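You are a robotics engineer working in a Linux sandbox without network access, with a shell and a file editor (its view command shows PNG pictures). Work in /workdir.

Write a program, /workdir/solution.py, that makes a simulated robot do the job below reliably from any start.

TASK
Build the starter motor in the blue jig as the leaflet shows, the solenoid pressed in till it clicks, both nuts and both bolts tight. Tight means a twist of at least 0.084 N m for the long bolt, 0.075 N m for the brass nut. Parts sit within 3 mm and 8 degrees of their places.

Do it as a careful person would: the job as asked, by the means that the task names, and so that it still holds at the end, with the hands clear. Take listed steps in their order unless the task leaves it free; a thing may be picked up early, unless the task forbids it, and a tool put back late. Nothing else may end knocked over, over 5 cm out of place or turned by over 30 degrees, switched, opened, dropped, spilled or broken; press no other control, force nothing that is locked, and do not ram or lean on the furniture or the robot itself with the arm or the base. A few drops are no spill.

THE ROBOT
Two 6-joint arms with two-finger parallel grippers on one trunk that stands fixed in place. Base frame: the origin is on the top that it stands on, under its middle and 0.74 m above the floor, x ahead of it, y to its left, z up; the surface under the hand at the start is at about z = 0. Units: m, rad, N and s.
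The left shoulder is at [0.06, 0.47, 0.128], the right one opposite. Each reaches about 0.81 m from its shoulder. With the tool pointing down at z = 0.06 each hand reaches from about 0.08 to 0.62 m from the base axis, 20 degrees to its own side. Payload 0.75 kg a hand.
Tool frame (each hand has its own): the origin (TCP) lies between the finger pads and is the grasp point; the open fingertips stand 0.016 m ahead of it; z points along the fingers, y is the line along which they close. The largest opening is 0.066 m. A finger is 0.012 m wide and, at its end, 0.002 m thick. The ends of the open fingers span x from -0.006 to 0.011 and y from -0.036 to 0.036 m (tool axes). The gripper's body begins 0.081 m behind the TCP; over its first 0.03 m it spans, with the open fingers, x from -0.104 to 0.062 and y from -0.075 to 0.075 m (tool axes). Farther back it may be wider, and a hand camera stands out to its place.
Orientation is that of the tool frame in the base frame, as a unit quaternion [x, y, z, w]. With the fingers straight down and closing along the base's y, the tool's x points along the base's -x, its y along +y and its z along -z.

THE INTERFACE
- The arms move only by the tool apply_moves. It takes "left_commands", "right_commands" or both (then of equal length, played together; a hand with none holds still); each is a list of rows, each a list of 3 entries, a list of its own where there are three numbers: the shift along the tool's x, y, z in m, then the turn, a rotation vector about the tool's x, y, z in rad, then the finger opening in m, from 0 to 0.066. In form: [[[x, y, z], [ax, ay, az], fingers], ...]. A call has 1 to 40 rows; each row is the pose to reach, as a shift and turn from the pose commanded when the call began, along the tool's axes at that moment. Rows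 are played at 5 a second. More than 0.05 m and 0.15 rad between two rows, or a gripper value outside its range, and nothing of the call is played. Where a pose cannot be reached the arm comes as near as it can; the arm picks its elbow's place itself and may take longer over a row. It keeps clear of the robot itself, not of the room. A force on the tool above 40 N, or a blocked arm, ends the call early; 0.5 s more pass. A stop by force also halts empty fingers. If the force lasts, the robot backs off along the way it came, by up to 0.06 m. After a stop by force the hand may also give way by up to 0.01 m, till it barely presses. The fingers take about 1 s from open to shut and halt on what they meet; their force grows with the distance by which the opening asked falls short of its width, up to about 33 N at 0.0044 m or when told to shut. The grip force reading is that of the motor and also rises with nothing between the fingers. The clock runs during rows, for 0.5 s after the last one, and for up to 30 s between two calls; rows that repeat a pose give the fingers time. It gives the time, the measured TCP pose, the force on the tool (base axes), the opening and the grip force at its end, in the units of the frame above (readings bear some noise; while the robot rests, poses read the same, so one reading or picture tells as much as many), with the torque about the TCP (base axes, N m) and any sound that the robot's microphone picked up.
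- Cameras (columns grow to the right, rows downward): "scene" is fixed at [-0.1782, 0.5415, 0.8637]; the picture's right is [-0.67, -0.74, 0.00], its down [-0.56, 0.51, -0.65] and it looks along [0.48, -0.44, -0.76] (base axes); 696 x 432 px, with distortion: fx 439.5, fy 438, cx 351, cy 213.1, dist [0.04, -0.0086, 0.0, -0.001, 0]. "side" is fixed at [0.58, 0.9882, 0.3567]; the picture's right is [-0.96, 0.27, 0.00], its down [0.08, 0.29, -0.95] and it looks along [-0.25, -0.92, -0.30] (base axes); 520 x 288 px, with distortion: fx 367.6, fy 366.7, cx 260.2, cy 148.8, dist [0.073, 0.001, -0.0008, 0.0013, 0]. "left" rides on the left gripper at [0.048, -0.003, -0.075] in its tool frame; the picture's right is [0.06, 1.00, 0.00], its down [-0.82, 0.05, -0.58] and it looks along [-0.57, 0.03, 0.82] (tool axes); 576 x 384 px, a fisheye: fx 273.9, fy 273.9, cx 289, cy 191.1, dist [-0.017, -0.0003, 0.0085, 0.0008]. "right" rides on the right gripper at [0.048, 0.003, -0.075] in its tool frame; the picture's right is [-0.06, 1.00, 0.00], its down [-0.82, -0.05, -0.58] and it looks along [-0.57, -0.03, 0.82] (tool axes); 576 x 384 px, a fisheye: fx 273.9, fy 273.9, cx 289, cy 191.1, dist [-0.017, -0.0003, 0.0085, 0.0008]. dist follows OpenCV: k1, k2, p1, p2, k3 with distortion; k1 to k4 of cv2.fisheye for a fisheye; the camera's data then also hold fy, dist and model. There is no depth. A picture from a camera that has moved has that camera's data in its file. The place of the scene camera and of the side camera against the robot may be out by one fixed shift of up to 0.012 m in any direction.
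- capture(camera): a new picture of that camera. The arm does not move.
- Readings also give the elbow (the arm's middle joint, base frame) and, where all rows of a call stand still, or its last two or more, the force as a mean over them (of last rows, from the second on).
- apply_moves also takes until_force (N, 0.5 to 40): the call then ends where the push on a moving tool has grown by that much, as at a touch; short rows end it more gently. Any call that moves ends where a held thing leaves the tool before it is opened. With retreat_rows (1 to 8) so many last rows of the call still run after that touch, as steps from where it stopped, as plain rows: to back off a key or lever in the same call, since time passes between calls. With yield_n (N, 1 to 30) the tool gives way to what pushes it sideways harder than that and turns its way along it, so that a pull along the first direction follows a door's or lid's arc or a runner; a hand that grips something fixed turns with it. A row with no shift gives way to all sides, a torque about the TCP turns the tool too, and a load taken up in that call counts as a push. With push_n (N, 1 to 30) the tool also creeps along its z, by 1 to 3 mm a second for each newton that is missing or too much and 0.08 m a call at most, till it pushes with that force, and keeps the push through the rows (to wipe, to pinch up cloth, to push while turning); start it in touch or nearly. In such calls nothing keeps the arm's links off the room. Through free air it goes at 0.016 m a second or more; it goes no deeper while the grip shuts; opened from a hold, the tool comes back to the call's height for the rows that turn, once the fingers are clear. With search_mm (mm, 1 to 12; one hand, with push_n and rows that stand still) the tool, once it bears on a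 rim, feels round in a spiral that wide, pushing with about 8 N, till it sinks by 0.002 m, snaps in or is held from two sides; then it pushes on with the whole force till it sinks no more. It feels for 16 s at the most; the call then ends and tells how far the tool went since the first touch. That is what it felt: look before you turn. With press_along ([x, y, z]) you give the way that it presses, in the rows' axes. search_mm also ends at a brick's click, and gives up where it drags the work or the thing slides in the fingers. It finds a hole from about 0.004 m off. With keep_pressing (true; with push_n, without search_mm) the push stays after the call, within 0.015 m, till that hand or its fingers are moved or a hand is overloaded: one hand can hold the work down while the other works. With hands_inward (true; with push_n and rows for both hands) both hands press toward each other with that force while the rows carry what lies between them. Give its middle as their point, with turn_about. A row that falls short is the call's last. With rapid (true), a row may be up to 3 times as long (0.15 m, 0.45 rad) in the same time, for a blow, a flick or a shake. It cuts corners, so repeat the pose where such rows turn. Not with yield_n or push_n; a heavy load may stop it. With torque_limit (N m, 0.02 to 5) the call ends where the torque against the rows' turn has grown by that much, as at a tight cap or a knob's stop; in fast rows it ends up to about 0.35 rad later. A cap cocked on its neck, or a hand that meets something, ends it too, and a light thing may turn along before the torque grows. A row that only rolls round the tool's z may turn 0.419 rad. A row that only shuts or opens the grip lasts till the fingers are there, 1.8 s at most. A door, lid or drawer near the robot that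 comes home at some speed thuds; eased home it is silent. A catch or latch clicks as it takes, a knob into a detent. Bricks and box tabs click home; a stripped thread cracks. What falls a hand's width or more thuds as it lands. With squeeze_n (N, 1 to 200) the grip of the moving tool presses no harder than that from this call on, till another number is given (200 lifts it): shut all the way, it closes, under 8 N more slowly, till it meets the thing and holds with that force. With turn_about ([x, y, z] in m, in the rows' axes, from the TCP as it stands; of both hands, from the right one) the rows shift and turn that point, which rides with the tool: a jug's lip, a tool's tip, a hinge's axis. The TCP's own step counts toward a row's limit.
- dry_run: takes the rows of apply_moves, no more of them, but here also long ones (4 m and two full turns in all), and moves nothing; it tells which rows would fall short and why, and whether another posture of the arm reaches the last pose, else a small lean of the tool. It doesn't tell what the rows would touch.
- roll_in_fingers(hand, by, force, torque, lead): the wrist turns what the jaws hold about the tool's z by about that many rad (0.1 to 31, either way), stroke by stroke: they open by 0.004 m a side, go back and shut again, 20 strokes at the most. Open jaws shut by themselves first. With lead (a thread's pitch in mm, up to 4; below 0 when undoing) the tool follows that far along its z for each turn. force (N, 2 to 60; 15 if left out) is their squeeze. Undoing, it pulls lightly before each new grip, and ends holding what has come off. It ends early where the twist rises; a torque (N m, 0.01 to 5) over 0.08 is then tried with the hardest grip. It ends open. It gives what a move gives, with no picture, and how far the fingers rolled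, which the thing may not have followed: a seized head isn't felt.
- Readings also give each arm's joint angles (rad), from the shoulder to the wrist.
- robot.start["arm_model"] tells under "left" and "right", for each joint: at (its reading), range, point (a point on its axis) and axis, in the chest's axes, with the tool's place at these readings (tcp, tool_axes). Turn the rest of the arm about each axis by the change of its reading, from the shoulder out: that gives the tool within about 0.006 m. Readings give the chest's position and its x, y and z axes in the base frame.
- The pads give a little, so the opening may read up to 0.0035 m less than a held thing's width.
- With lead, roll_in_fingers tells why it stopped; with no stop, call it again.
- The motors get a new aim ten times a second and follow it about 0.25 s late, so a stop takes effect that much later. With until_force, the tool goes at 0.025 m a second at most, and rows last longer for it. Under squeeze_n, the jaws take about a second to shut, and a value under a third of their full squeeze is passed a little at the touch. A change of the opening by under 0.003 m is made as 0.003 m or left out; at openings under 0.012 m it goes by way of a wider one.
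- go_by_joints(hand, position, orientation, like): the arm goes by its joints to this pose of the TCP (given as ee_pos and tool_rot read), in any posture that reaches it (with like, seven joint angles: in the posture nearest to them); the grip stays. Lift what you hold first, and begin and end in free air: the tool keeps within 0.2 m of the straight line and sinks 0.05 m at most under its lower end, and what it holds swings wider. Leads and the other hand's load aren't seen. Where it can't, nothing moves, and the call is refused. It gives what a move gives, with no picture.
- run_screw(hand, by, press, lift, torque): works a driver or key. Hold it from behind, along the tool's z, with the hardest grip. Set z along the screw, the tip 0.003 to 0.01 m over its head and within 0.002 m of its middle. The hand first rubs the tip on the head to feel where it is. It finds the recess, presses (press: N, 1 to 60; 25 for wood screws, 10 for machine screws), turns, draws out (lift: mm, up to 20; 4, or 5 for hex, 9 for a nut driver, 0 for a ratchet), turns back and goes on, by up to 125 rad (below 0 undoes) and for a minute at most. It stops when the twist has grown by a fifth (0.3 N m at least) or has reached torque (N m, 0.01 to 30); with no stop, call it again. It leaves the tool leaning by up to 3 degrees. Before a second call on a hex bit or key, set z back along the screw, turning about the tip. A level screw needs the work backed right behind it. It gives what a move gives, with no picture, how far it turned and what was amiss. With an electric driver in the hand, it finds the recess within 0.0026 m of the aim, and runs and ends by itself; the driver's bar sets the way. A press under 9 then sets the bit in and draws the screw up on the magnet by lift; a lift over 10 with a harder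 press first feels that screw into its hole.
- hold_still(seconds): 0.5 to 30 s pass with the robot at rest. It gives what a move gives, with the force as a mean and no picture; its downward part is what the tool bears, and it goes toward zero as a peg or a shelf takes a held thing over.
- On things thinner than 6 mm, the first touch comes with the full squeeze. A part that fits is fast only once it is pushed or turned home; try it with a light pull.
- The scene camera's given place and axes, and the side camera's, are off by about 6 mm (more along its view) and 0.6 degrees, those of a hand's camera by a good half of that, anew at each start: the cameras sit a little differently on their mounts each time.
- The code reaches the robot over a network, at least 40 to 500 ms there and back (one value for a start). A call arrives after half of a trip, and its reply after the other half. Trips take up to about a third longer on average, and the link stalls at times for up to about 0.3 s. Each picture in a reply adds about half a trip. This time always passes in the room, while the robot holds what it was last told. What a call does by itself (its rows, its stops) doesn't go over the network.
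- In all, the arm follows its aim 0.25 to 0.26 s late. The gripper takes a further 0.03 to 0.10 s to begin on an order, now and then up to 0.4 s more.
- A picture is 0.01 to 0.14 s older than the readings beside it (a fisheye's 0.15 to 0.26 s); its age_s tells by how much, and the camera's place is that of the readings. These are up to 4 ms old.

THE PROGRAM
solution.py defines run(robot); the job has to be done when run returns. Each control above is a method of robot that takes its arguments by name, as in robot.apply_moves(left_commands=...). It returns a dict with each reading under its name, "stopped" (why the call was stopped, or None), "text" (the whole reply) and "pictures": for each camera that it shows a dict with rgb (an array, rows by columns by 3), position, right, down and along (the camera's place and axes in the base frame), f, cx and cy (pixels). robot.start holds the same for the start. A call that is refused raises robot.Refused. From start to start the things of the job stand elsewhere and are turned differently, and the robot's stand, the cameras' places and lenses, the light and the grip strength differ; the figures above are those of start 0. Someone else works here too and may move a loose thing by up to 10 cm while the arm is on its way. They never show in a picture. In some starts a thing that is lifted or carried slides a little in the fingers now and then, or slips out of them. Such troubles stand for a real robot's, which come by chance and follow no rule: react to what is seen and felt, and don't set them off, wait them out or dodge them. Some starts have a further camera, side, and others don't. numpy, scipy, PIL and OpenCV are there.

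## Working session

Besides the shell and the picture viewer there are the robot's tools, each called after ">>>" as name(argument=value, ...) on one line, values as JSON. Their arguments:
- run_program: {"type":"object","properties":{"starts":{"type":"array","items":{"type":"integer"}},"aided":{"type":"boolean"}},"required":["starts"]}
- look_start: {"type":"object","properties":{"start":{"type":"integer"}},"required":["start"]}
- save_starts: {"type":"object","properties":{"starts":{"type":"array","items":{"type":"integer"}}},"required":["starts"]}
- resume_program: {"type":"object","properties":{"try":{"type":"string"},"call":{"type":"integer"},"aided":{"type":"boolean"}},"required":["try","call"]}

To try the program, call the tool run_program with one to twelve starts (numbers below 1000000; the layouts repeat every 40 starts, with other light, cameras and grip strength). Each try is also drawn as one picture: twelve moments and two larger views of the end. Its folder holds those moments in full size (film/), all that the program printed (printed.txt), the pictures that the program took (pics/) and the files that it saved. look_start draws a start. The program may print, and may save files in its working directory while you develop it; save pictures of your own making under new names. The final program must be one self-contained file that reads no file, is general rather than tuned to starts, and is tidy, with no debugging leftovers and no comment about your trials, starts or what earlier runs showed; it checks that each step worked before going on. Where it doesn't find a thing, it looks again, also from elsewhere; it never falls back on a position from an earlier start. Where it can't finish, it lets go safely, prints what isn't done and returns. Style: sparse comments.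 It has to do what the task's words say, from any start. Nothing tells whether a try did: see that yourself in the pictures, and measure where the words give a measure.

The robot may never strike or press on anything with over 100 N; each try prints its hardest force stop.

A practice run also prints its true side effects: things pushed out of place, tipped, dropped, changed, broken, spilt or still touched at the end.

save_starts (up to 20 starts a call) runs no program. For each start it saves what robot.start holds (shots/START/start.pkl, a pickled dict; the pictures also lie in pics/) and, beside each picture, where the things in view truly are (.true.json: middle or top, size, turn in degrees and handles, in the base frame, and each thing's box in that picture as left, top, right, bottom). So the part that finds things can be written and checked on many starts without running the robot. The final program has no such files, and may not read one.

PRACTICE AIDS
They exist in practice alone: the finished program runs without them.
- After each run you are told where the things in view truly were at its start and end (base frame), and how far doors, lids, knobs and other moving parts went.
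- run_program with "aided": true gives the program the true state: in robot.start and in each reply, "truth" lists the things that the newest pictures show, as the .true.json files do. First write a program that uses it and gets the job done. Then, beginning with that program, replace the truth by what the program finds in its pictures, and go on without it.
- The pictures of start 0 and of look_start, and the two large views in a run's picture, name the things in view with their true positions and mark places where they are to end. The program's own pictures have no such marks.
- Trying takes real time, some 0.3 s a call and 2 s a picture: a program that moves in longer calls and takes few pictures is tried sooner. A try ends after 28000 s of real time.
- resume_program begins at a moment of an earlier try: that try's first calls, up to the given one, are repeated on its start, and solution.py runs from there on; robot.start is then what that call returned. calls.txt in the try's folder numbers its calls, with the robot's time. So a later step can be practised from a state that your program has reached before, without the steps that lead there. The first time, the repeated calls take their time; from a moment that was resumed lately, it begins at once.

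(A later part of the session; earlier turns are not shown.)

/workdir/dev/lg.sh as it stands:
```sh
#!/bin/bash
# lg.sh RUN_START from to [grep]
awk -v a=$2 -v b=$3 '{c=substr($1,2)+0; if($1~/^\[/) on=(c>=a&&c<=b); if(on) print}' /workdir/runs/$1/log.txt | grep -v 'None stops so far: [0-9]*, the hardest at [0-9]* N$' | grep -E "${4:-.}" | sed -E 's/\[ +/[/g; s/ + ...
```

View /workdir/tmp/o.png

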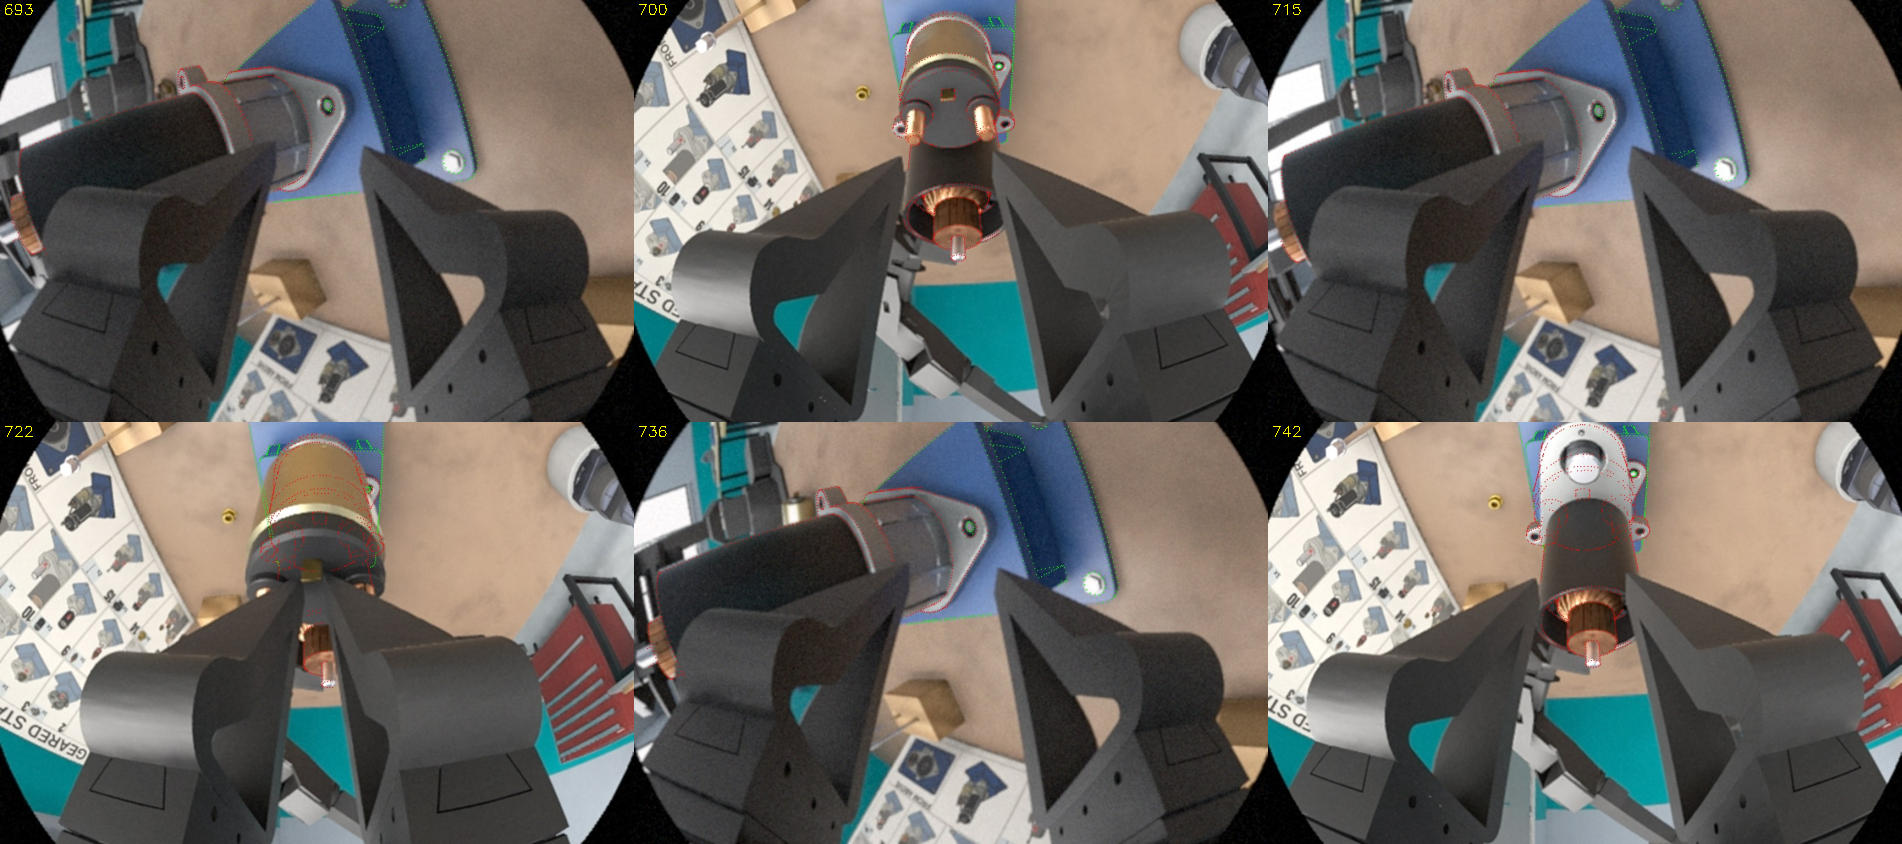

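```bash
cd /workdir; python3 - <<'E'
import cv2,glob,numpy as np
ims=[]
for r,c in [('053_start87',675),('053_start87',699),('053_start87',723),('053_start122',647),('053_start122',672),('053_start120',730)]:
    f=sorted(glob.glob(f'runs/{r}/ov/{c:04d}_*'))[-1]; im=cv2.resize(cv2.imread(f)[:,:1152],None,fx=.55,fy=.55,interpolation=cv2.INTER_AREA); cv2.putText(im,f'{r} {c}',(3,14),0,0.5,(0,255,255),1); ims.append(im)
cv2.imwrite('tmp/o.png',np.vstack([np.hstack(ims[:3]),np.hstack(ims[3:])]))
E
sed -n 645,682p runs/053_start122/calls.txt | cut -c1-200 | tr '\n' ';'; cat src/f_room.py
```

```text
645 972.9 s apply_moves;646 978.8 s apply_moves;647 979.0 s capture;648 980.6 s apply_moves;649 983.0 s apply_moves;650 985.1 s apply_moves;651 987.2 s apply_moves;652 989.3 s apply_moves;653 992.4 s apply_moves;654 995.5 s apply_moves;655 998.6 s apply_moves;656 1001.8 s apply_moves;657 1004.1 s apply_moves;658 1006.2 s apply_moves;659 1007.5 s apply_moves;660 1008.5 s go_by_joints;661 1009.4 s apply_moves;662 1009.6 s capture;663 1011.1 s apply_moves;664 1013.5 s apply_moves;665 1014.4 s apply_moves;666 1015.3 s apply_moves;667 1016.2 s apply_moves;668 1019.0 s apply_moves;669 1020.9 s apply_moves;670 1021.8 s go_by_joints;671 1023.1 s apply_moves;672 1023.4 s capture;673 1024.9 s apply_moves;674 1026.8 s apply_moves;675 1028.1 s apply_moves;676 1029.4 s apply_moves;677 1030.3 s apply_moves;678 1033.5 s apply_moves;679 1036.6 s apply_moves;680 1038.7 s apply_moves;681 1040.8 s apply_moves;682 1046.6 s apply_moves;

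# ---------------------------------------------------------------- the room and routes through it

POSTS = np.array([(0, 0, 0.03, 0.065), *[(-0.17 * z, 0, z, 0.045) for z in np.arange(0.09, 0.7, 0.05)],
                  *[(0.06, y, z, r) for y in (-0.47, 0.47) for z, r in ((-0.13, 0.175), (0.05, 0.085), (0.11, 0.08))]])
HAND_BALLS = np.array([(0, 0, -0.01, 0.04), (0, 0.03, -0.05, 0.04), (0, -0.03, -0.05, 0.04), (0, 0.05, -0.095, 0.04),
                       (0, -0.05, -0.095, 0.04), (0.04, 0, -0.085, 0.035), (-0.065, 0, -0.125, 0.06),
                       (0, 0, -0.14, 0.05), (0, 0, -0.2, 0.055)])
UPPER_ARM = np.array([(0, 0, 0.19), (0, 0, 0.25), (0, 0, 0.3)])
LOWER_ARM = np.array([(0, 0, z) for z in np.linspace(0, 0.3, 7)])
LINK_RADIUS = 0.06
PAD, PAD_HALF, TIP = 0.0014, 0.007, 0.0178


class Thing:
    def __init__(self, name, T, lost=False):
        self.name, self.shape, self.T, self.lost = name, shape_of(name), T, lost
        self.seated = self.covered = self.examined = False
        self.tries = 0

    @property
    def middle(self):
        return apply(self.T, self.shape.middle)


def thinned(points, size):
    return points[np.unique(np.floor(points / size), axis=0, return_index=True)[1]]


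@functools.cache
def finger_points():
    shape = shape_of('fingerp')
    points = np.r_[shape.points, shape.skin]
    tip = points[:, 2] > -0.008
    pad = [(x, y, z) for x in np.linspace(PAD - PAD_HALF, PAD + PAD_HALF, 5) for y in (0, 0.003) for z in TIP - np.arange(3) * 0.0035]
    return np.r_[pad, thinned(points[tip], 0.0035), thinned(points[~tip], 0.009)]


def hand_points(gap):
    """Points on the hand in the tool's axes, each with the room that it needs."""
    finger, palm = finger_points() + gap / 2 * EY, shape_of('palm').skin
    return np.r_[finger, finger * [1, -1, 1], palm], np.r_[np.zeros(2 * len(finger)), np.full(len(palm), 0.006)]


def link_points(frames):
    return np.concatenate([apply(frames[1], UPPER_ARM), apply(frames[2], LOWER_ARM)], -2)


class Room:
    """Both arms and all that is known to stand around them."""

    def __init__(self, robot):
        self.robot, self.things = robot, []
        self.arms = [Arm(robot, name) for name in ('left', 'right')]
        self.floor, self.wall = 0.155, np.array([1, 0, 0, 0.68])
        self.posts, self.errors, self.rng = POSTS, np.zeros(42), np.random.default_rng(0)

    def other(self, arm):
        return self.arms[arm is self.arms[0]]

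    def named(self, name):
        return [t for t in self.things if t.name == name]

    def learn(self, views):
        """Fits the joints' zeros, both ends of each arm and the trunk's place to the true tool poses of these views."""
        prior = np.repeat([0.012, 0.035, 0.003, 0.003, 0.003, 0.004] * 2, 3)
        prior = np.r_[prior, 0.02, 0.02, 0.001, 0.001, 0.001, 0.05] ** -2
        for arm in self.arms:
            arm.forget()
        for _ in range(3):
            H, b = np.diag(prior), -prior * self.errors
            for view in views:
                arm, A = view.arm, np.zeros((6, 42))
                frames, first = arm.frames(view.q), 18 * self.arms.index(arm)
                back = inv(frames[-1])
                A[:, first:first + 18] = np.c_[jacobian(frames), adjoint(back @ arm.base), np.eye(6)]
                A[:, 36:], miss = adjoint(back), untwist(back @ view.tool.T)
                weight = np.linalg.inv(view.tool.spread + np.diag([0.0007] * 3 + [0.003] * 3) ** 2)
                weight /= max(1, miss @ weight @ miss / 30) ** 0.5
                H, b = H + A.T @ weight @ A, b + A.T @ weight @ miss
            self.errors += np.linalg.solve(H, b)
            trunk = twist(self.errors[36:])
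            for arm, x in zip(self.arms, self.errors[:36].reshape(2, 18)):
                arm.base = arm.fitted = trunk @ arm.shoulder @ twist(x[6:12])
                arm.zero, arm.tip = x[:6].copy(), twist(x[12:])
        self.posts = np.c_[apply(trunk, POSTS[:, :3]), POSTS[:, 3]]

    def balls(self, arm, q):
        """The arm at q, with what it holds, as rows of x, y, z and radius."""
        frames = arm.frames(q)
        joints = link_points(frames)
        balls = [np.c_[joints, np.full(len(joints), LINK_RADIUS)],
                 np.c_[apply(frames[-1], HAND_BALLS[:, :3]), HAND_BALLS[:, 3]]]
        if arm.held:
            balls.append([[*apply(frames[-1] @ arm.grip, arm.held.shape.middle), arm.held.shape.radius]])
        return np.concatenate(balls)

    def clearance(self, arm, q, gap, most=0.02, skip=(), balls=None, load=True):
        """The free room around the arm in each of the postures q, up to most."""
        frames = arm.frames(np.atleast_2d(q))
        points, radii = hand_points(gap)
        if arm.held and load:
            skin = apply(arm.grip, thinned(arm.held.shape.skin, 0.008))
            points, radii = np.r_[points, skin], np.r_[radii, np.zeros(len(skin))]
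        points = np.concatenate([apply(frames[-1], points), link_points(frames)], 1).astype('f4')
        radii = np.r_[radii, np.full(points.shape[1] - len(radii), LINK_RADIUS)].astype('f4')
        free = np.minimum(np.minimum(points[..., 2] - self.floor, self.wall[3] - points @ self.wall[:3]) - radii, most).min(1)
        other = self.other(arm)
        balls = np.r_[self.posts, self.balls(other, other.q) if balls is None else balls]
        coarse = np.concatenate([apply(frames[-1], HAND_BALLS[:, :3]), link_points(frames)], 1)
        sizes = np.r_[HAND_BALLS[:, 3], np.full(coarse.shape[1] - len(HAND_BALLS), LINK_RADIUS)]
        near = np.linalg.norm(coarse[:, :, None] - balls[:, :3], axis=-1) - sizes[:, None] - balls[:, 3]
        for ball in np.flatnonzero(near.min((0, 1)) < most + 0.1):
            k = np.flatnonzero(near[..., ball].min(1) < most + 0.1)
            away = np.linalg.norm(points[k] - balls[ball, :3].astype('f4'), axis=-1) - radii - balls[ball, 3]
            free[k] = np.minimum(free[k], away.min(1))
        low, high = points.min(1) - LINK_RADIUS - most, points.max(1) + LINK_RADIUS + most
        for thing in self.things:
            shape, middle = thing.shape, thing.middle
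            k = np.flatnonzero(((middle + shape.radius > low) & (middle - shape.radius < high)).all(1) & (free > -0.004))
            if thing is arm.held or thing in skip or thing.covered or thing.lost or not len(k):
                continue
            local = apply(inv(thing.T).astype('f4'), points[k])
            rough = np.maximum(shape.low.astype('f4') - local, local - shape.high.astype('f4')).max(-1) - radii
            i, j = np.nonzero(rough < free[k, None])
            if len(i):
                np.minimum.at(free, k[i], shape.distance(local[i, j], most + radii[j].max()) - radii[j])
        return free

    def lift(self, thing):
        """How far a thing has to rise to come out of whatever it stands in."""
        near = [t for t in self.things if t is not thing and not t.lost and norm(t.middle - thing.middle) < 0.2]
        skin = apply(thing.T, thinned(thing.shape.skin, 0.004))
        for rise in np.arange(0.02, 0.14, 0.005):
            if all(t.shape.distance(apply(inv(t.T), skin + rise * EZ), 0.005).min() > 0.004 for t in near):
                break
        return rise + 0.01

    def route(self, arm, goal, level, margin=0.02):
        """A joint path to the goal that keeps clear of everything; if level, the tool keeps its slant."""
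        gap, ends = max(arm.gap, arm.opening) if not arm.held else arm.gap, np.array([arm.q, goal])
        tight = self.clearance(arm, ends, gap, margin)
        tools = arm.frames(ends)[-1]

        def levelled(q):
            if not level:
                return q
            T = arm.frames(q)[-1]
            up = T[:, :3, :3] @ tools[1, 2, :3]
            T[:, :3, :3] = Rotation.from_rotvec(unit(np.cross(up, EZ)) * np.arccos(np.clip(up[:, 2:], -1, 1))).as_matrix() @ T[:, :3, :3]
            return np.clip(arm.solve(T), JOINT_LOW + 0.02, JOINT_HIGH - 0.02)

        def passes(q):
            T = arm.frames(q)[-1]
            away = np.linalg.norm(T[:, None, :3, 3] - tools[:, :3, 3], axis=-1)
            need = np.minimum((np.minimum(0.7 * tight, tight - 0.002) + 0.2 * away).min(1), margin - 1e-4)
            return (self.clearance(arm, q, gap, margin) >= need) & ((T[:, 2, :3] @ tools[1, 2, :3] > 0.99) | (not level))

        def leg(a, b):
            """The postures from a to b, or None if that way isn't free."""
            q = levelled(np.linspace(a, b, int(np.abs((b - a) * [1, 1, 1, 0.5, 0.5, 0.3]).max() / 0.03) + 2))
            smooth = np.abs(np.diff(np.r_[[a], q, [b]], axis=0)).max() < 0.4
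            return q if smooth and (len(q) < 8 or passes(q[2::4]).all()) and passes(q).all() else None

        nodes, known = ends, {(0, 1): leg(*ends)}
        if known[0, 1] is not None:
            return np.r_[known[0, 1], [goal]]
        for spread in (0.3, 0.6, 1.0, 1.0):
            share = np.clip(self.rng.uniform(-0.3, 1.3, (60, 1)), 0, 1)
            fresh = ends[0] + share * (ends[1] - ends[0]) + self.rng.normal(0, spread, (60, 6)) * [0.3, 0.3, 0.4, 0.3, 0.4, 0.3]
            fresh[:, 1] -= spread * self.rng.uniform(0, 0.7, 60)
            exits = [arm.solve(shift(z=up) @ T @ shift(z=-back)) for T in tools
                     for up, back in ((0, 0.06 * spread), (0.1 * spread, 0.1 * spread), (0.15 * spread, 0))]
            fresh = levelled(np.clip(np.r_[fresh, exits], JOINT_LOW + 0.05, JOINT_HIGH - 0.05))
            nodes = np.r_[nodes, fresh[passes(fresh)]]
            cost = np.linalg.norm((nodes[:, None] - nodes) * [1, 1, 1, 0.5, 0.5, 0.3], axis=-1) ** 1.1 + 0.05
            for _ in range(60):
                for (i, j), way in known.items():
                    cost[i, j] = cost[j, i] = 0 if way is None else cost[i, j]
                before = dijkstra(cost, indices=0, return_predecessors=True)[1]
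                if before[1] < 0:
                    break
                path = [1]
                while path[0]:
                    path.insert(0, before[path[0]])
                for pair in zip(path, path[1:]):
                    if pair not in known:
                        known[pair] = leg(*nodes[list(pair)])
                    if known[pair] is None:
                        break
                else:
                    return np.concatenate([known[pair] for pair in zip(path, path[1:])] + [[goal]])
        if level:
            return self.route(arm, goal, False, margin)
        raise Trouble(f'no free way for the {arm.name} arm')

    def travel(self, arm, goal, first=True):
        """Takes the arm to a posture, once more and slowly if it is stopped; if it comes first, the other one makes way."""
        other, speed = self.other(arm), 0.22 / (1 + arm.load / 8)
        for near, pace in ((0.01, speed), (0.08, speed / 3), (0.08, None)):
            if np.abs(goal - arm.q).max() < near:
                return
            if not pace:
                raise Trouble(f'the {arm.name} arm was stopped on its way')
            if arm.adrift and self.clearance(arm, arm.q, arm.gap, 0.01)[0] > 0.008:
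                with contextlib.suppress(Trouble):
                    arm.find_aim()
            level = bool(arm.held) and arm.tool[2, :3] @ arm.frames(goal)[-1][2, :3] > 0.985
            try:
                path = self.route(arm, goal, level)
            except Trouble:
                if not first or other.pressing:
                    raise
                self.park(other, False)
                path = self.route(arm, goal, level)
            if all(arm.follow(piece, pace) for piece in np.array_split(path, 2 if arm.held and len(path) > 12 else 1)):
                return

    def visit(self, arm, postures, balls=None):
        """Brings the open hand to the first of these postures that has room; tells whether it could."""
        batches = np.array_split(postures, len(postures) // 25 + 1)
        free = (q[self.clearance(arm, q, OPEN, 0.03, balls=balls) > 0.025] for q in batches if len(q))
        for q in itertools.islice((q[0] for q in free if len(q)), 4):
            with contextlib.suppress(Trouble):
                self.travel(arm, q, balls is None)
                return True
        return False

    def rise(self, arm):
        """Lifts a low hand straight up or back, where it has room for that."""
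        for T in (shift(z=0.1) @ arm.tool, shift(z=0.05) @ arm.tool @ shift(z=-0.05), arm.tool @ shift(z=-0.06)):
            with contextlib.suppress(Trouble):
                if arm.tool[2, 3] > 0.18 or self.clearance(arm, arm.line(T)[1:], arm.gap, 0.005).min() > 0.002 and arm.go(T):
                    return

    def park(self, arm, first=True):
        self.travel(arm, np.array([-0.2 * arm.side, -0.45, 1.9, 0, 1.3, 0]), first)

    def make_way(self, arm, postures):
        """Parks the other arm if it stands near any of these postures."""
        other = self.other(arm)
        theirs, mine = self.balls(other, other.q), np.concatenate([self.balls(arm, q) for q in postures])
        apart = np.linalg.norm(mine[:, None, :3] - theirs[:, :3], axis=-1) - mine[:, 3:] - theirs[:, 3]
        if apart.min() < 0.03 and not other.pressing:
            self.park(other, False)
```

View /workdir/tmp/o.png

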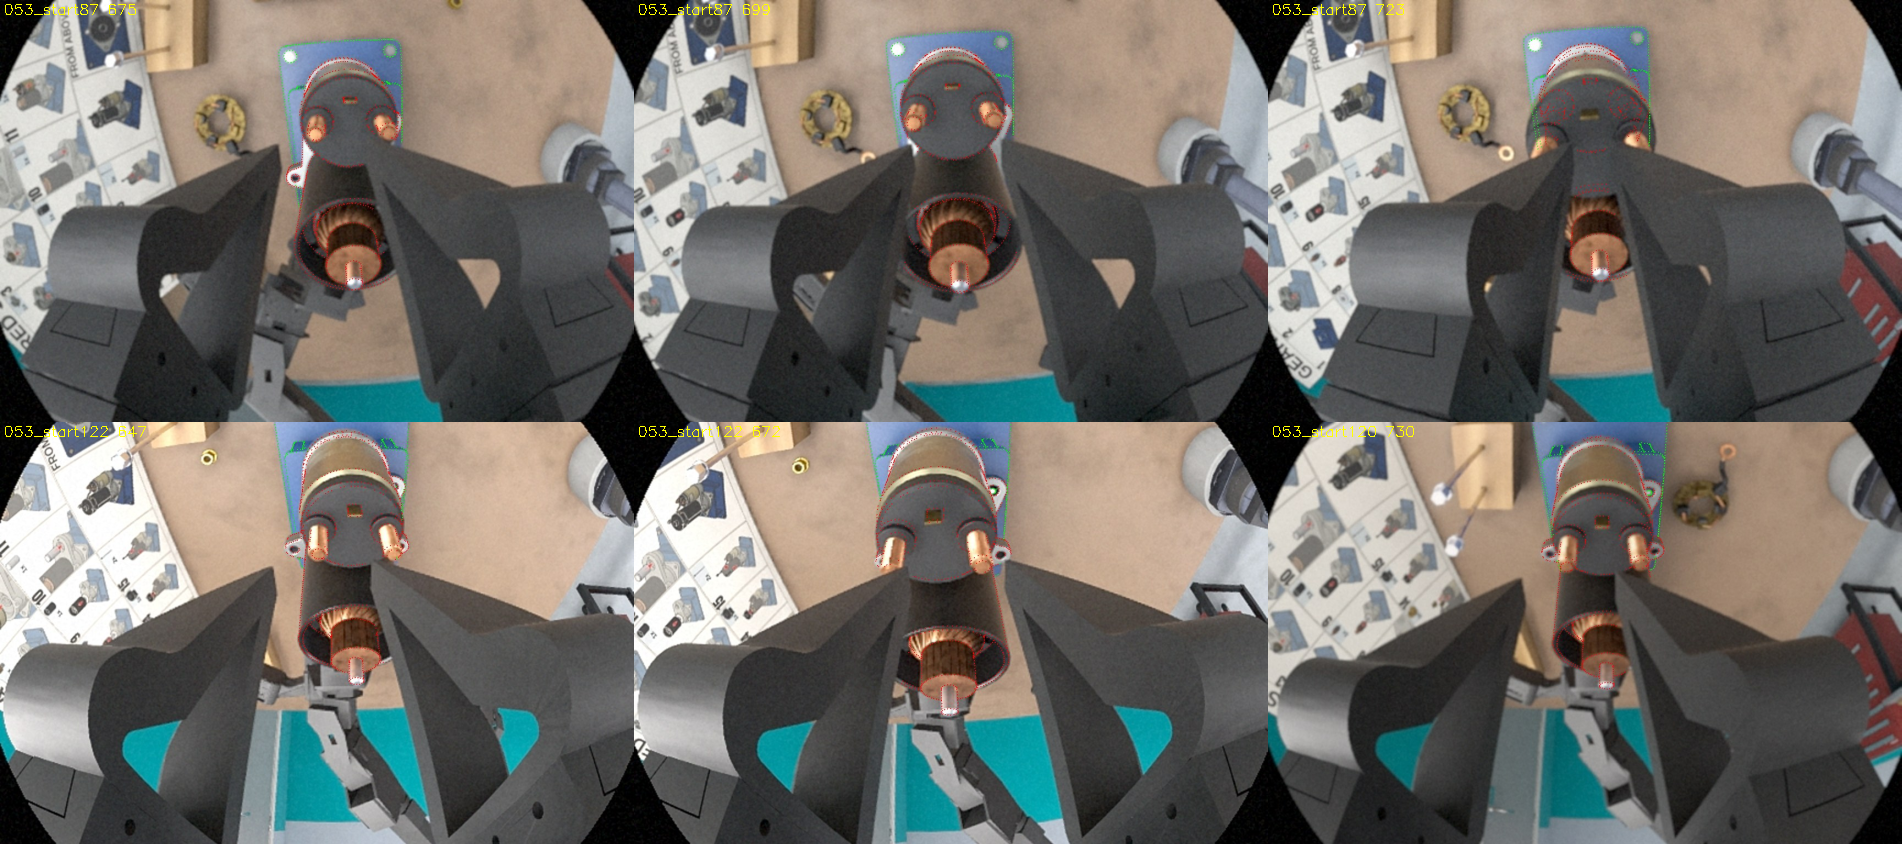

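```bash
cd /workdir; W=200 dev/lg.sh 053_start81 300 475
```

```text
[300 484s] lower 21.69 [-0.9 0.7 -1.5] [6.7 -11.8 1.2] 31.40
[301 485s] lower 10.09 [-0.6 0.2 0.4] [6. -10.2 -0.1] 31.40
[302 487s] lower 0.00 [-0.7 0.2 1.5] [6. -9.8 -0.1] 31.40
[302 487s] down [0.3 -0.7 16.5 -0.1 0. -0. ]
[307 491s] study l[0.6 -0.6 -0.3] 0.54 r[-0.8 -0.1 -0.9] 0.64 motor [-0.2 -0. ]
[307 491s] inspect carrier [0.1 1. 0.6 0.6 -0. -3.1] 0.59 0.62
[307 491s] TRUTH [('nose casting', [0.323, -0.044, 0.079], -90.0, 0), ('planet carrier', [0.325, -0.03, 0.08], -8.0, 0)]
[307 491s] CHECKPOINT place planet rss 355 307 real 449 wait 245 cpu 71
[307 491s] plan left [np.int64(16), np.int64(1)] True -1.80 -0.60 [0. 20.]
[310 502s] locate planet [-0.6 -0.4 0. ] [0. 0. -3.] tool [0.2 0.1 0.1 -0. 0. -0. ] 0.63
[313 505s] locate planet [0.2 -0. 0.1] [0. -0.1 0.2] tool [-0. -0.1 0.1 0. -0. -0. ] 0.58
[314 507s] at grasp [-0.2 0.2 -0.7 -0.1 -0.1 0.2] [1. -0.9 2.5]
[317 511s] gap 16.60 18.00 30.60 [0.9 -0.4 1.3 -0. -0.1 -0. ]
[319 512s] held planet [-0.6 -1.6 1.8 -0.3 0.1 -0.1] 0.57 0.56 -0.01 
[319 512s] insert -1.37 [9. 6.]
[320 515s] route True 29 tilt 0.00 [-0.7 0.8 1.1 -0.5 1.3 1.7] [-1.2 0.4 1.2 0.3 1. -0.6] 0.22
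[324 521s] held planet [-0.1 0.1 -0.2 -0.1 -0. -0.1] 0.54 0.54 0.00 
[324 521s] study l[1. -0.9 0.3] 0.59 r[0.6 -0.7 0.3] 0.59 motor [0.2 -0.3] [0.1 -0.2 2.9]
[324 521s] over planet [-0.1 0.2 0.6 -0.2 0.8 0.1] 0.54 0.69 [('est-true', array([-0.7, 0.5, 1.6]), 0, 0.7)]
[324 521s] gate [-0.2 2.6 10.7] [-0.2 0.7 -2.8]
[330 526s] held planet [0.2 0.1 -0.5 0.1 -0.1 -0. ] 0.51 0.51 -0.00 
[330 526s] study l[0.1 0. 0.2] 0.55 r[0.4 -0.2 -0.5] 0.58 motor [-0. -0.] [-0. -0. 0.]
[330 526s] over planet [0.4 0.3 -0.3 0.3 -0.8 -0. ] 0.51 0.75 [('est-true', array([-0.6, 0.7, 1.1]), 1, 0.8)]
[330 526s] gate [0.5 0.6 -1.8] [0.3 -0.8 -0.2]
[337 533s] held planet [0.2 -0.2 -0.1 -0.2 -0.1 -0.2] 0.53 0.53 0.00 
[337 533s] study l[-0.3 0.1 -0. ] 0.56 r[0.2 -0.2 -0.2] 0.57 motor [0. -0.1] [0. -0.2 -0.2]
[337 533s] over planet [0.3 -0. -0. 0.2 -0.4 -0.1] 0.52 0.71 [('est-true', array([0.3, 0.3, 1.8]), 0, 0.1)]
[337 533s] gate [0. 0.5 0.8] [0.1 0. 0.1]
[338 536s] lower 6.38 [-0.4 -0.1 2.3] [0.7 -1.2 2.3] 16.60
[339 537s] lower 0.00 [-0. -0.4 1.6] [-0.2 -0.4 1.3] 16.60
[339 537s] down [-0.4 -0. 10.6 0.2 0.1 0.1]
[344 542s] study l[0.3 0.2 -0.2] 0.61 r[-0.2 -0.1 -0.5] 0.58 motor [0. 0.1]
[344 542s] inspect planet [-0.9 -2. -3.1 -0.3 -0.3 -0.4] 0.56 0.55
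[344 542s] plan right [np.int64(21), np.int64(1)] True -3.36 -0.60 [2. 12.]
[348 563s] locate planet [-0.6 2.9 0.1] [-0.2 0.3 1. ] tool [0.6 -0.6 0.4 0.1 -0. -0. ] 0.61
[350 565s] locate planet [-0.4 0.1 -0.1] [-0.7 0.6 -0.6] tool [-0.2 -0.2 -0.1 0. -0.1 0. ] 0.44
[354 573s] at grasp [-8.6 1.2 -9.1 -0.5 -1.5 -0.4] [-1.5 -1.3 21.1]
[356 576s] TROUBLE the fingers missed the planet
[356 576s] plan right [np.int64(8), np.int64(7)] True -3.03 -0.60 [0. 20.]
[359 597s] locate planet [-0.5 -0.4 0.1] [0. -0.4 -0.8] tool [-0.2 -0.1 0.4 0. -0.1 0. ] 0.56
[364 603s] locate planet [-0.2 -0.3 0.1] [-0.2 0.1 -2.3] tool [0.1 -0.1 0.2 0. 0. -0. ] 0.48
[368 608s] at grasp [0.9 -0.4 -0.2 0.1 0.2 0.2] [1.6 2. 6.3]
[371 621s] gap 20.40 18.00 27.90 [4.4 6.4 2.1 -0.6 0.1 0.6]
[373 623s] held planet [0.8 -2.2 0. -0.3 0.4 0.5] 0.33 0.30 -0.03 
[373 623s] insert -0.87 [9. 6.]
[375 629s] route True 25 tilt 0.00 [1.1 0.3 1.5 -0.5 1.1 -2.2] [1.2 0.7 0.8 -0.5 1.8 -1.4] 0.05
[377 633s] TROUBLE in insert the planet slipped out of the fingers
[377 633s] TROUBLE the planet slipped out of the fingers
[387 651s] study l[0. 0. 0.] 0.00 r[-0.7 -0. -0.2] 0.56 motor [0.3 0.2]
[387 651s] inspect planet [-13.4 -4. 4.5 -2.2 0.3 -8.3] 0.61 0.61
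[387 651s] plan left [np.int64(10), np.int64(8)] True -1.68 -0.80 [0. 20.]
[391 665s] locate planet [-2.5 3.1 -0.1] [0.1 -0.1 3.3] tool [0.8 0.6 0. -0.1 0.1 -0. ] 0.52
[394 668s] locate planet [-0.1 0.5 -0.1] [0.5 0.2 -1.2] tool [0.2 0.2 -0.1 -0. 0. -0. ] 0.50
[398 673s] at grasp [-1.5 0.1 1.9 0.2 -0.3 0.2] [1.4 -3.8 -1.9]
[401 677s] gap 2.20 18.00 30.40 [-8.3 11.2 -7.7 -1.4 0.4 1.2]
[403 680s] TROUBLE the fingers missed the planet
[403 680s] plan left [np.int64(23), np.int64(0)] True -1.96 -0.80 [0. 20.]
[406 690s] locate planet [-1.9 0.6 -0.2] [0.2 -0.1 -0.7] tool [-1. -0.2 -0.6 0.1 -0.1 -0.1] 0.59
[411 695s] locate planet [0.4 0.3 0. ] [0.5 -0.2 -0.4] tool [0.2 -0.2 -0.1 0.1 0. -0. ] 0.59
[415 700s] at grasp [0.6 -0.1 0.2 0.3 -0.1 0.1] [-1.6 7.4 -1. ]
[418 704s] gap 0.00 18.00 23.70 [1.4 -7.8 -10.6 1.4 -0.3 0.3]
[420 708s] TROUBLE the fingers missed the planet
[420 708s] plan right [np.int64(11), np.int64(7)] True -2.30 -0.60 [0. 20.]
[424 720s] locate planet [-3.9 0.1 -0. ] [-0.3 0.7 3.2] tool [0.9 -0.1 0.3 0.1 0.4 0.1] 0.54
[429 725s] locate planet [1.6 -0.3 -0.2] [-0.2 -0.9 1.7] tool [-0.8 -0.3 -0.6 0. -0.2 0. ] 0.38
[430 728s] at grasp [0.1 -0.6 -0.3 0.1 -0.1 -0.1] [0.1 1.6 3.2]
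[433 740s] gap 21.50 18.00 29.00 [6.3 4.8 4.6 -0.6 0.5 0.9]
[435 742s] held planet [-3.1 2.1 -0.4 0.6 0.3 -0.5] 0.45 0.46 0.01 
[435 742s] insert -1.41 [9. 6.]
[437 748s] route True 23 tilt 0.00 [1.2 0.4 1.4 -0.6 1.2 -1.9] [1.2 0.7 0.8 -0.5 1.8 -1.4] 0.03
[441 752s] held planet [-0.3 1.3 -0.7 0.6 -0.1 -0.8] 0.56 0.56 -0.00 
[441 752s] study r[0.7 -0.1 0.7] 0.43 l[-0.2 -0.3 0.3] 0.39 motor [0.1 0.1] [-0.3 -0.5 -11.4]
[441 752s] over planet [-0.2 1.5 -2.1 1.7 0.6 -0.1] 0.55 0.17 [('est-true', array([0.1, -0.2, -0.1]), 5, 1.8)]
[441 752s] gate [-6.3 3.3 4.9] [1. 1.5 12.5]
[447 759s] held planet [0.2 -0. -0.4 -0.1 -0.1 0.1] 0.58 0.59 0.01 
[447 759s] study r[-0.1 -0.3 -0.6] 0.45 l[0.2 0.2 0.3] 0.39 motor [-0.1 -0. ] [-0.1 -0.6 9. ]
[447 759s] over planet [-0.1 -0. -0.8 0.7 0.3 -0.1] 0.58 0.59 [('est-true', array([0.6, -0.2, 0.1]), 6, 0.7)]
[447 759s] gate [-4.6 -2.3 0.1] [0.7 0.1 -8.6]
[453 765s] held planet [-0.5 -0. 0.3 0.1 -0.1 -0.1] 0.46 0.47 0.01 
[453 765s] study r[-0.7 0.9 0.6] 0.45 l[-0. -0.1 0.8] 0.38 motor [0.3 -0.1] [0.1 0.2 5.5]
[453 765s] over planet [-1.1 0.3 0.8 1.8 2.3 0.1] 0.45 0.23 [('est-true', array([-1. , 0. , 0.5]), 10, 2.9)]
[453 765s] gate [-4.7 -1.3 0.4] [2.1 2.1 -5.4]
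[463 778s] held planet [0.2 0.2 0.3 0.1 -0.4 -0.2] 0.43 0.43 0.00 
[463 778s] study r[-0.3 0.1 0.2] 0.46 l[0.3 0.1 -0.1] 0.41 motor [-0.1 -0.2] [-0.8 -0.3 -2.9]
[463 778s] over planet [-0. 0.5 -2.5 0.5 -0.8 0.1] 0.40 0.36 [('est-true', array([0.5, 0.3, -3. ]), 12, 1.5)]
[463 778s] gate [0.1 0.1 3. ] [0.8 -1.3 3.3]
[467 784s] TROUBLE in insert the planet has slid too far in the fingers
[468 786s] insert -0.73 [6. 6.]
[469 787s] route True 11 tilt 0.00 [1.2 0.8 0.6 -0.6 2. -1.5] [1.2 0.7 0.8 -0.6 1.8 -1.6] 0.02
[470 788s] TROUBLE in insert the planet slipped out of the fingers
[470 788s] TROUBLE the planet slipped out of the fingers
```

```bash
cd /workdir; cat src/h_plan.py
```

```text
# ---------------------------------------------------------------- choosing grasps

BACK, HOVER = 0.055, 0.018
AZIMUTHS = np.arange(0, 360, 15)
TILTS = (0, 10, 20, 30, 40, 50, 60, 75, 90)
PICKING = ((0, 0.02, 0), (0, 0.012, 0.2), (0, 0.007, 0.6), (0.002, 0.012, 1.0), (0.002, 0.007, 1.4), (0.005, 0.012, 1.8))


class Pinch:
    """A band of a part (mm) for the fingers to close on, along its y turned by one of these angles."""

    def __init__(self, low, high, width, at=(0, 0), angles=AZIMUTHS, tilt=90, cost=0.0):
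        self.low, self.high, self.width, self.at = low * MM, high * MM, width * MM, np.array(at) * MM
        self.angles, self.tilt, self.cost = angles, tilt, cost

    def tool(self, tilt, flip):
        along = np.clip((self.high - self.low) / 2, 0.003, 0.008)
        height = self.low + along * np.cos(tilt) + PAD_HALF * abs(np.sin(tilt))
        return shift(*self.at, height) @ rz(flip) @ ry(tilt) @ DOWN @ shift(-PAD, 0, along - TIP)


class Part:
    def __init__(self, weight, pinches, keyed=False, stands=True):
        self.weight, self.keyed, self.stands = weight, keyed, stands
        kinds = [(pinch, tilt, flip) for pinch in pinches for flip in ((0, np.pi) if pinch.at.any() else (0,))
                 for tilt in sorted({*TILTS, *np.negative(TILTS)}) if abs(tilt) <= pinch.tilt]
        self.pinches = [kind[0] for kind in kinds]
        self.picking = [way for way in PICKING if way[0] < pinches[0].high - pinches[0].low - 0.0035]
        self.tools = spin(2, AZIMUTHS * DEG)[:, None] @ [pinch.tool(tilt * DEG, flip) for pinch, tilt, flip in kinds]
        self.widths = np.tile([pinch.width for pinch in self.pinches], (len(AZIMUTHS), 1))
        self.merit = np.array([np.where(np.isin(AZIMUTHS, pinch.angles), -pinch.cost - abs(tilt) / 50, -np.inf)
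                               for pinch, tilt, _ in kinds]).T


SIXTHS, ASKEW = range(0, 360, 60), range(15, 360, 30)
PARTS = {
    'nose': Part(3, [Pinch(55, 66.6, 18.3, (0, 39.6), [270], 30), Pinch(55, 66.6, 6.1, (0, 33.5), [45, 60, 75, 90, 105, 120, 135], 30, 0.3)], keyed=True),
    'pinion': Part(2, [Pinch(63, 76, 25.8), Pinch(42, 56, 39.2, cost=0.5)]),
    'ring': Part(0.5, [Pinch(14, 25, 60, tilt=40)]),
    'carrier': Part(1, [Pinch(66.7, 76, 32.1, (-7.6, 0), [90, 210, 330], 50), Pinch(56, 65, 43.8, cost=0.5)], stands=False),
    'planet': Part(0.2, [Pinch(4, 12, 18, tilt=40)]),
    'bearing': Part(0.3, [Pinch(3, 10.5, 21, tilt=40)]),
    'armature': Part(4, [Pinch(91, 107, 27.8), Pinch(52, 70, 44.4, cost=0.5)], stands=False),
    'barrel': Part(5.7, [Pinch(73, 90, 2.5, (0, 31.3), tilt=40)]),
    'plunger': Part(1.3, [Pinch(29, 44, 21.8)]),
    'solenoid': Part(6, [Pinch(47, 63, 53), Pinch(38, 54, 53, cost=0.1)], keyed=True),
    'brushes': Part(0.5, [Pinch(3, 11.6, 55.6, angles=[45, 135, 225, 315], tilt=50)], keyed=True),
    'cover': Part(0.7, [Pinch(27, 37.5, 20.2, tilt=50)], keyed=True),
    'nut': Part(0.1, [Pinch(3, 9, 12.8, angles=SIXTHS, tilt=40), Pinch(3, 9, 12.8, angles=ASKEW, tilt=40, cost=0.5)]),
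    'bolt': Part(0.2, [Pinch(127.5, 134, 10.4, angles=SIXTHS, tilt=50), Pinch(127.5, 134, 10.4, angles=ASKEW, tilt=50, cost=0.5)],
                 stands=False),
}


LIFT = 0.03
REGRASP = 1.5
ANCHORS = [(0.19, 0), *[(x, side * y) for x, y in ((0.2, 0.16), (0.36, 0.2), (0.32, 0.34), (0.46, 0.1), (0.48, 0.33))
                        for side in (1, -1)]]


class Seat:
    """Where a part goes, in mm on another one: the heights at which to line it up, and how far it may slide home alone."""

    def __init__(self, name, on, place, gates, drop=0, slop=2.5, through=None, hides=()):
        self.name, self.place, self.gates = name, np.array(place) * MM, np.array(gates) * MM
        self.slop, self.hides, self.names = slop * MM, hides, (on, through or on)
        self.ways = [(height * MM, 0.006, height / 12) for height in range(0, drop + 1, 3)]
        self.on = self.socket = self.thing = self.screwing = None
        self.yaw = 0.0

    def find_in(self, room):
        self.on, self.socket = (room.named(name)[0] for name in self.names)

    def at(self, height):
        """The part's pose at this height over the seat; high up it is in line with what it has to pass through."""
        T = upright(self.on.T) @ pose(self.place + height * EZ) @ rz(self.yaw)
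        if height > self.gates[0] - 0.03:
            T[:2, 3] = apply(upright(self.socket.T), self.place)[:2]
        return T


def reachable(arm, tools, rise):
    """How easily the arm reaches these tool poses and those behind and above them: 0 at best, -inf if not at all."""
    q = arm.solve(np.array([tools, tools @ shift(z=-BACK), shift(z=rise) @ tools]))
    reach = slack(q).min(0)
    return np.where((reach > 0.03) & (np.abs(q - q[0]).max((0, -1)) < 0.9), np.minimum(reach / 0.25 - 1, 0), -np.inf)


def rate(room, arm, tools, widths, rise, ways, skip=(), wanted=True, least=0.0003):
    """Rates tool poses, each with the best of the (height, spare opening, cost) ways that leave the hand room."""
    score = np.where(wanted, reachable(arm, tools, rise), -np.inf)
    roomy, chosen = np.full(score.shape, -np.inf), np.zeros((*score.shape, 2))
    for height, spare, cost in ways:
        for width in np.unique(widths):
            k = np.isfinite(score) & (widths == width) & (roomy < -cost)
            if k.any():
                free = np.full(k.sum(), 0.004)
                for back in (0, 0.015, 0.035, BACK):
                    live = free > least
                    if live.any():
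                        q = arm.solve(shift(z=height) @ tools[k][live] @ shift(z=-back))
                        free[live] = np.minimum(free[live], room.clearance(
                            arm, q, min(width + spare, OPEN), 0.004, skip, np.zeros((0, 4)), load=False))
                merit = np.where(free > least, free / 0.004 - 1 - cost, -np.inf)
                chosen[k] = np.where((merit > roomy[k])[:, None], (height, spare), chosen[k])
                roomy[k] = np.maximum(roomy[k], merit)
    return score + roomy, chosen


def has_room(room, arm, tool, width, ways):
    return np.isfinite(rate(room, arm, tool[None], np.array([width]), 0.01, ways, least=-0.001)[0][0])


def swing(thing, T, tools):
    """The cost of the part's weight turning it about the fingers' closing line."""
    lever = apply(T, thing.shape.centre) - (tools @ (PAD, 0, 0.01, 1))[..., :3]
    return (PARTS[thing.name].weight * (np.cross(lever, EZ) * tools[..., :3, 1]).sum(-1) / 0.06) ** 2


def roll_of(q):
    return q[..., 5] - q[..., 0]


def free_spots(room, thing, radius):
    """Places on the bench with room for the part, from one side to the other."""
    grid = np.stack(np.meshgrid(np.arange(0.14, 0.6, 0.01), np.arange(-0.45, 0.46, 0.01)), -1).reshape(-1, 2)
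    taken = np.concatenate([apply(t.T, t.shape.skin[:400])[:, :2] for t in room.things if t is not thing])
    free = np.minimum(cKDTree(taken).query(grid)[0],
                      (np.linalg.norm(grid[:, None] - room.posts[:, :2], axis=-1) - room.posts[:, 3]).min(1)) - radius
    merit = np.where(free > 0.015, np.minimum(free, 0.07), -1) - 0.35 * np.linalg.norm(grid - np.array(ANCHORS)[:, None], axis=-1)
    return thinned(grid[merit.argmax(1)], 0.05)


class Plan:
    """The ways to bring a part to its seat: at once, or by setting it down to take it anew."""

    def __init__(self, room, thing, seat):
        self.room, self.thing, self.seat, self.part = room, thing, seat, PARTS[thing.name]
        for arm in room.arms:
            arm.forget()
        seat.yaw, self.lift = 0.0, room.lift(thing)
        self.seats = np.array([rate(room, arm, seat.at(0) @ self.part.tools, self.part.widths, seat.gates[0] + HOVER, seat.ways,
                                    [thing], np.isfinite(self.part.merit) | (not self.part.keyed))[0] for arm in room.arms])
        self.seat_rolls = np.array([roll_of(arm.solve(seat.at(0) @ self.part.tools)) for arm in room.arms])
        self.rests = None

    def grasps(self, T, lift=LIFT, wanted=True, least=0.0003):
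        """Rates every grasp of both arms for the part at this pose."""
        part, was = self.part, self.thing.T
        self.thing.T, held = T, [arm.held for arm in self.room.arms]
        for arm in self.room.arms:
            arm.held = None
        scores, ways = zip(*(rate(self.room, arm, T @ part.tools, part.widths, lift, part.picking,
                                  wanted=np.isfinite(part.merit) & wanted, least=least) for arm in self.room.arms))
        for arm, thing in zip(self.room.arms, held):
            arm.held = thing
        self.thing.T = was
        return np.array(scores) - swing(self.thing, T, T @ part.tools), np.array(ways)

    def straight_in(self, T):
        """Rates every grasp for the way from this pose to the seat."""
        rolls = np.array([roll_of(arm.solve(T @ self.part.tools)) for arm in self.room.arms])
        if self.part.keyed:
            return self.part.merit + self.seats - 0.04 * (rolls - self.seat_rolls) ** 2
        return self.part.merit + (self.seats[:, None] - 0.04 * (rolls[:, :, None] - self.seat_rolls[:, None]) ** 2).max(2)

    def lay_out(self):
        """Lists poses in which to set the part down, and rates grasps there by reach alone."""
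        thing, part, shape = self.thing, self.part, self.thing.shape
        attitudes = [shape.resting(EZ)] * part.stands
        up = next((-arm.grip[2, :3] for arm in self.room.arms if arm.held is thing), thing.T[2, :3])
        for up in (up, unit(up * [1, 1, 0] + 1e-3 * EX)):
            rest = shape.resting(up)
            if 1 < lean_of(rest) < 2.4 and len(attitudes) == part.stands:
                attitudes.append(rest)
        self.rests, tables = [], []
        for rest in attitudes:
            tools = rest @ part.tools
            lowest = np.array([[(hand_points(width + 0.012)[0] @ T[2, :3]).min() + T[2, 3] for T, width in zip(*row)]
                               for row in zip(tools, part.widths)])
            k = np.isfinite(part.merit) & (lowest > -0.003)
            radius = np.linalg.norm(apply(rest, shape.skin)[:, :2], axis=1).max()
            for spot in free_spots(self.room, thing, radius):
                for yaw in np.arange(12) * np.pi / 6:
                    T, table = shift(*spot) @ rz(yaw), np.full((2, *k.shape), -np.inf, 'f4')
                    table[:, k] = [reachable(arm, T @ tools[k], LIFT) - swing(thing, rest, tools[k]) for arm in self.room.arms]
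                    self.rests.append(T @ rest)
                    tables.append(table)
        self.rests, self.tables = np.array(self.rests), np.array(tables)
        self.checked = np.zeros(len(tables), bool)
        self.last_leg = np.array([(table + self.straight_in(T)).max() for T, table in zip(self.rests, tables)])

    def best_rest(self, arrival):
        """The best pose to set the part down in, given the rating of the way to each; with its rating."""
        if self.rests is None:
            self.lay_out()
        for _ in range(12):
            onward = (self.tables + self.last_leg[:, None, None, None]).max(0) + self.part.merit - REGRASP
            score = arrival() + np.maximum(self.last_leg, (self.tables + onward).max((1, 2, 3))) - REGRASP
            n = score.argmax()
            if self.checked[n] or not np.isfinite(score[n]):
                return n, score[n]
            self.tables[n], self.checked[n] = self.grasps(self.rests[n], LIFT, np.isfinite(self.tables[n]).any(0))[0], True
            self.last_leg[n] = (self.tables[n] + self.straight_in(self.rests[n])).max()
        score = np.where(self.checked, score, -np.inf)
        return score.argmax(), score.max()

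    def pick(self, failed):
        """The arm, the grasp, its (height, spare opening), and whether it leads straight to the seat."""
        picks, ways = self.grasps(self.thing.T, self.lift)
        if not np.isfinite(picks).any():
            picks, ways = self.grasps(self.thing.T, self.lift, least=-0.002)
        turns = self.part.tools[..., :3, :3]
        for arm, k in failed:
            picks[self.room.arms.index(arm)] -= 0.1 + 0.7 * np.exp(4 * ((turns * turns[k]).sum((-1, -2)) - 3))
        score, direct = picks + self.straight_in(self.thing.T), True
        if score.max() < -REGRASP - 1 and np.isfinite(picks).any():
            n, worth = self.best_rest(lambda: (self.tables + picks + self.part.merit).max((1, 2, 3)))
            if worth > score.max():
                score, direct = picks + self.part.merit + self.tables[n], False
        if not np.isfinite(score.max()):
            self.thing.lost = True
            raise Trouble(f'no grasp was found for the {self.thing.name}')
        side, *k = np.unravel_index(score.argmax(), score.shape)
        log('plan', self.room.arms[side].name, k, direct, score.max(), self.part.merit[tuple(k)], ways[side][tuple(k)] / MM)
        return self.room.arms[side], tuple(k), ways[side][tuple(k)], direct

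    def reach_with(self, arm, goals, rise, ways):
        """Rates these poses of the held part for the grip that the arm has on it."""
        tools = goals @ inv(arm.grip)
        score, chosen = rate(self.room, arm, tools, np.full(len(goals), arm.width), rise, ways)
        return score - 0.04 * (roll_of(arm.solve(tools)) - roll_of(arm.q)) ** 2, chosen

    def way_in(self, arm):
        """Turns the seat to suit the present grip; gives the (height, spare opening) to let go at, if it can be reached."""
        seat = self.seat
        seat.yaw = 0.0
        yaws = np.zeros(1) if self.part.keyed else np.arange(48) * np.pi / 24
        score, ways = self.reach_with(arm, seat.at(0) @ spin(2, yaws), seat.gates[0] + HOVER, seat.ways)
        log('insert', score.max(), ways[score.argmax()] / MM)
        seat.yaw = yaws[score.argmax()]
        return tuple(ways[score.argmax()]) if np.isfinite(score.max()) else None

    def goal_on_bench(self, arm):
        if self.rests is None:
            self.lay_out()
        arrival, ways = self.reach_with(arm, self.rests, LIFT, [(0, 0.012, 0), (0, 0.006, 0.3), (0.004, 0.006, 1.5)])
        n, worth = self.best_rest(lambda: arrival)
        n = n if np.isfinite(worth) else arrival.argmax()
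        log('rest', worth, tw(self.rests[n]), self.last_leg[n], self.checked.sum())
        if not np.isfinite(arrival[n]):
            raise Trouble(f'no place was found to set the {self.thing.name} down')
        return self.rests[n], ways[n]
```

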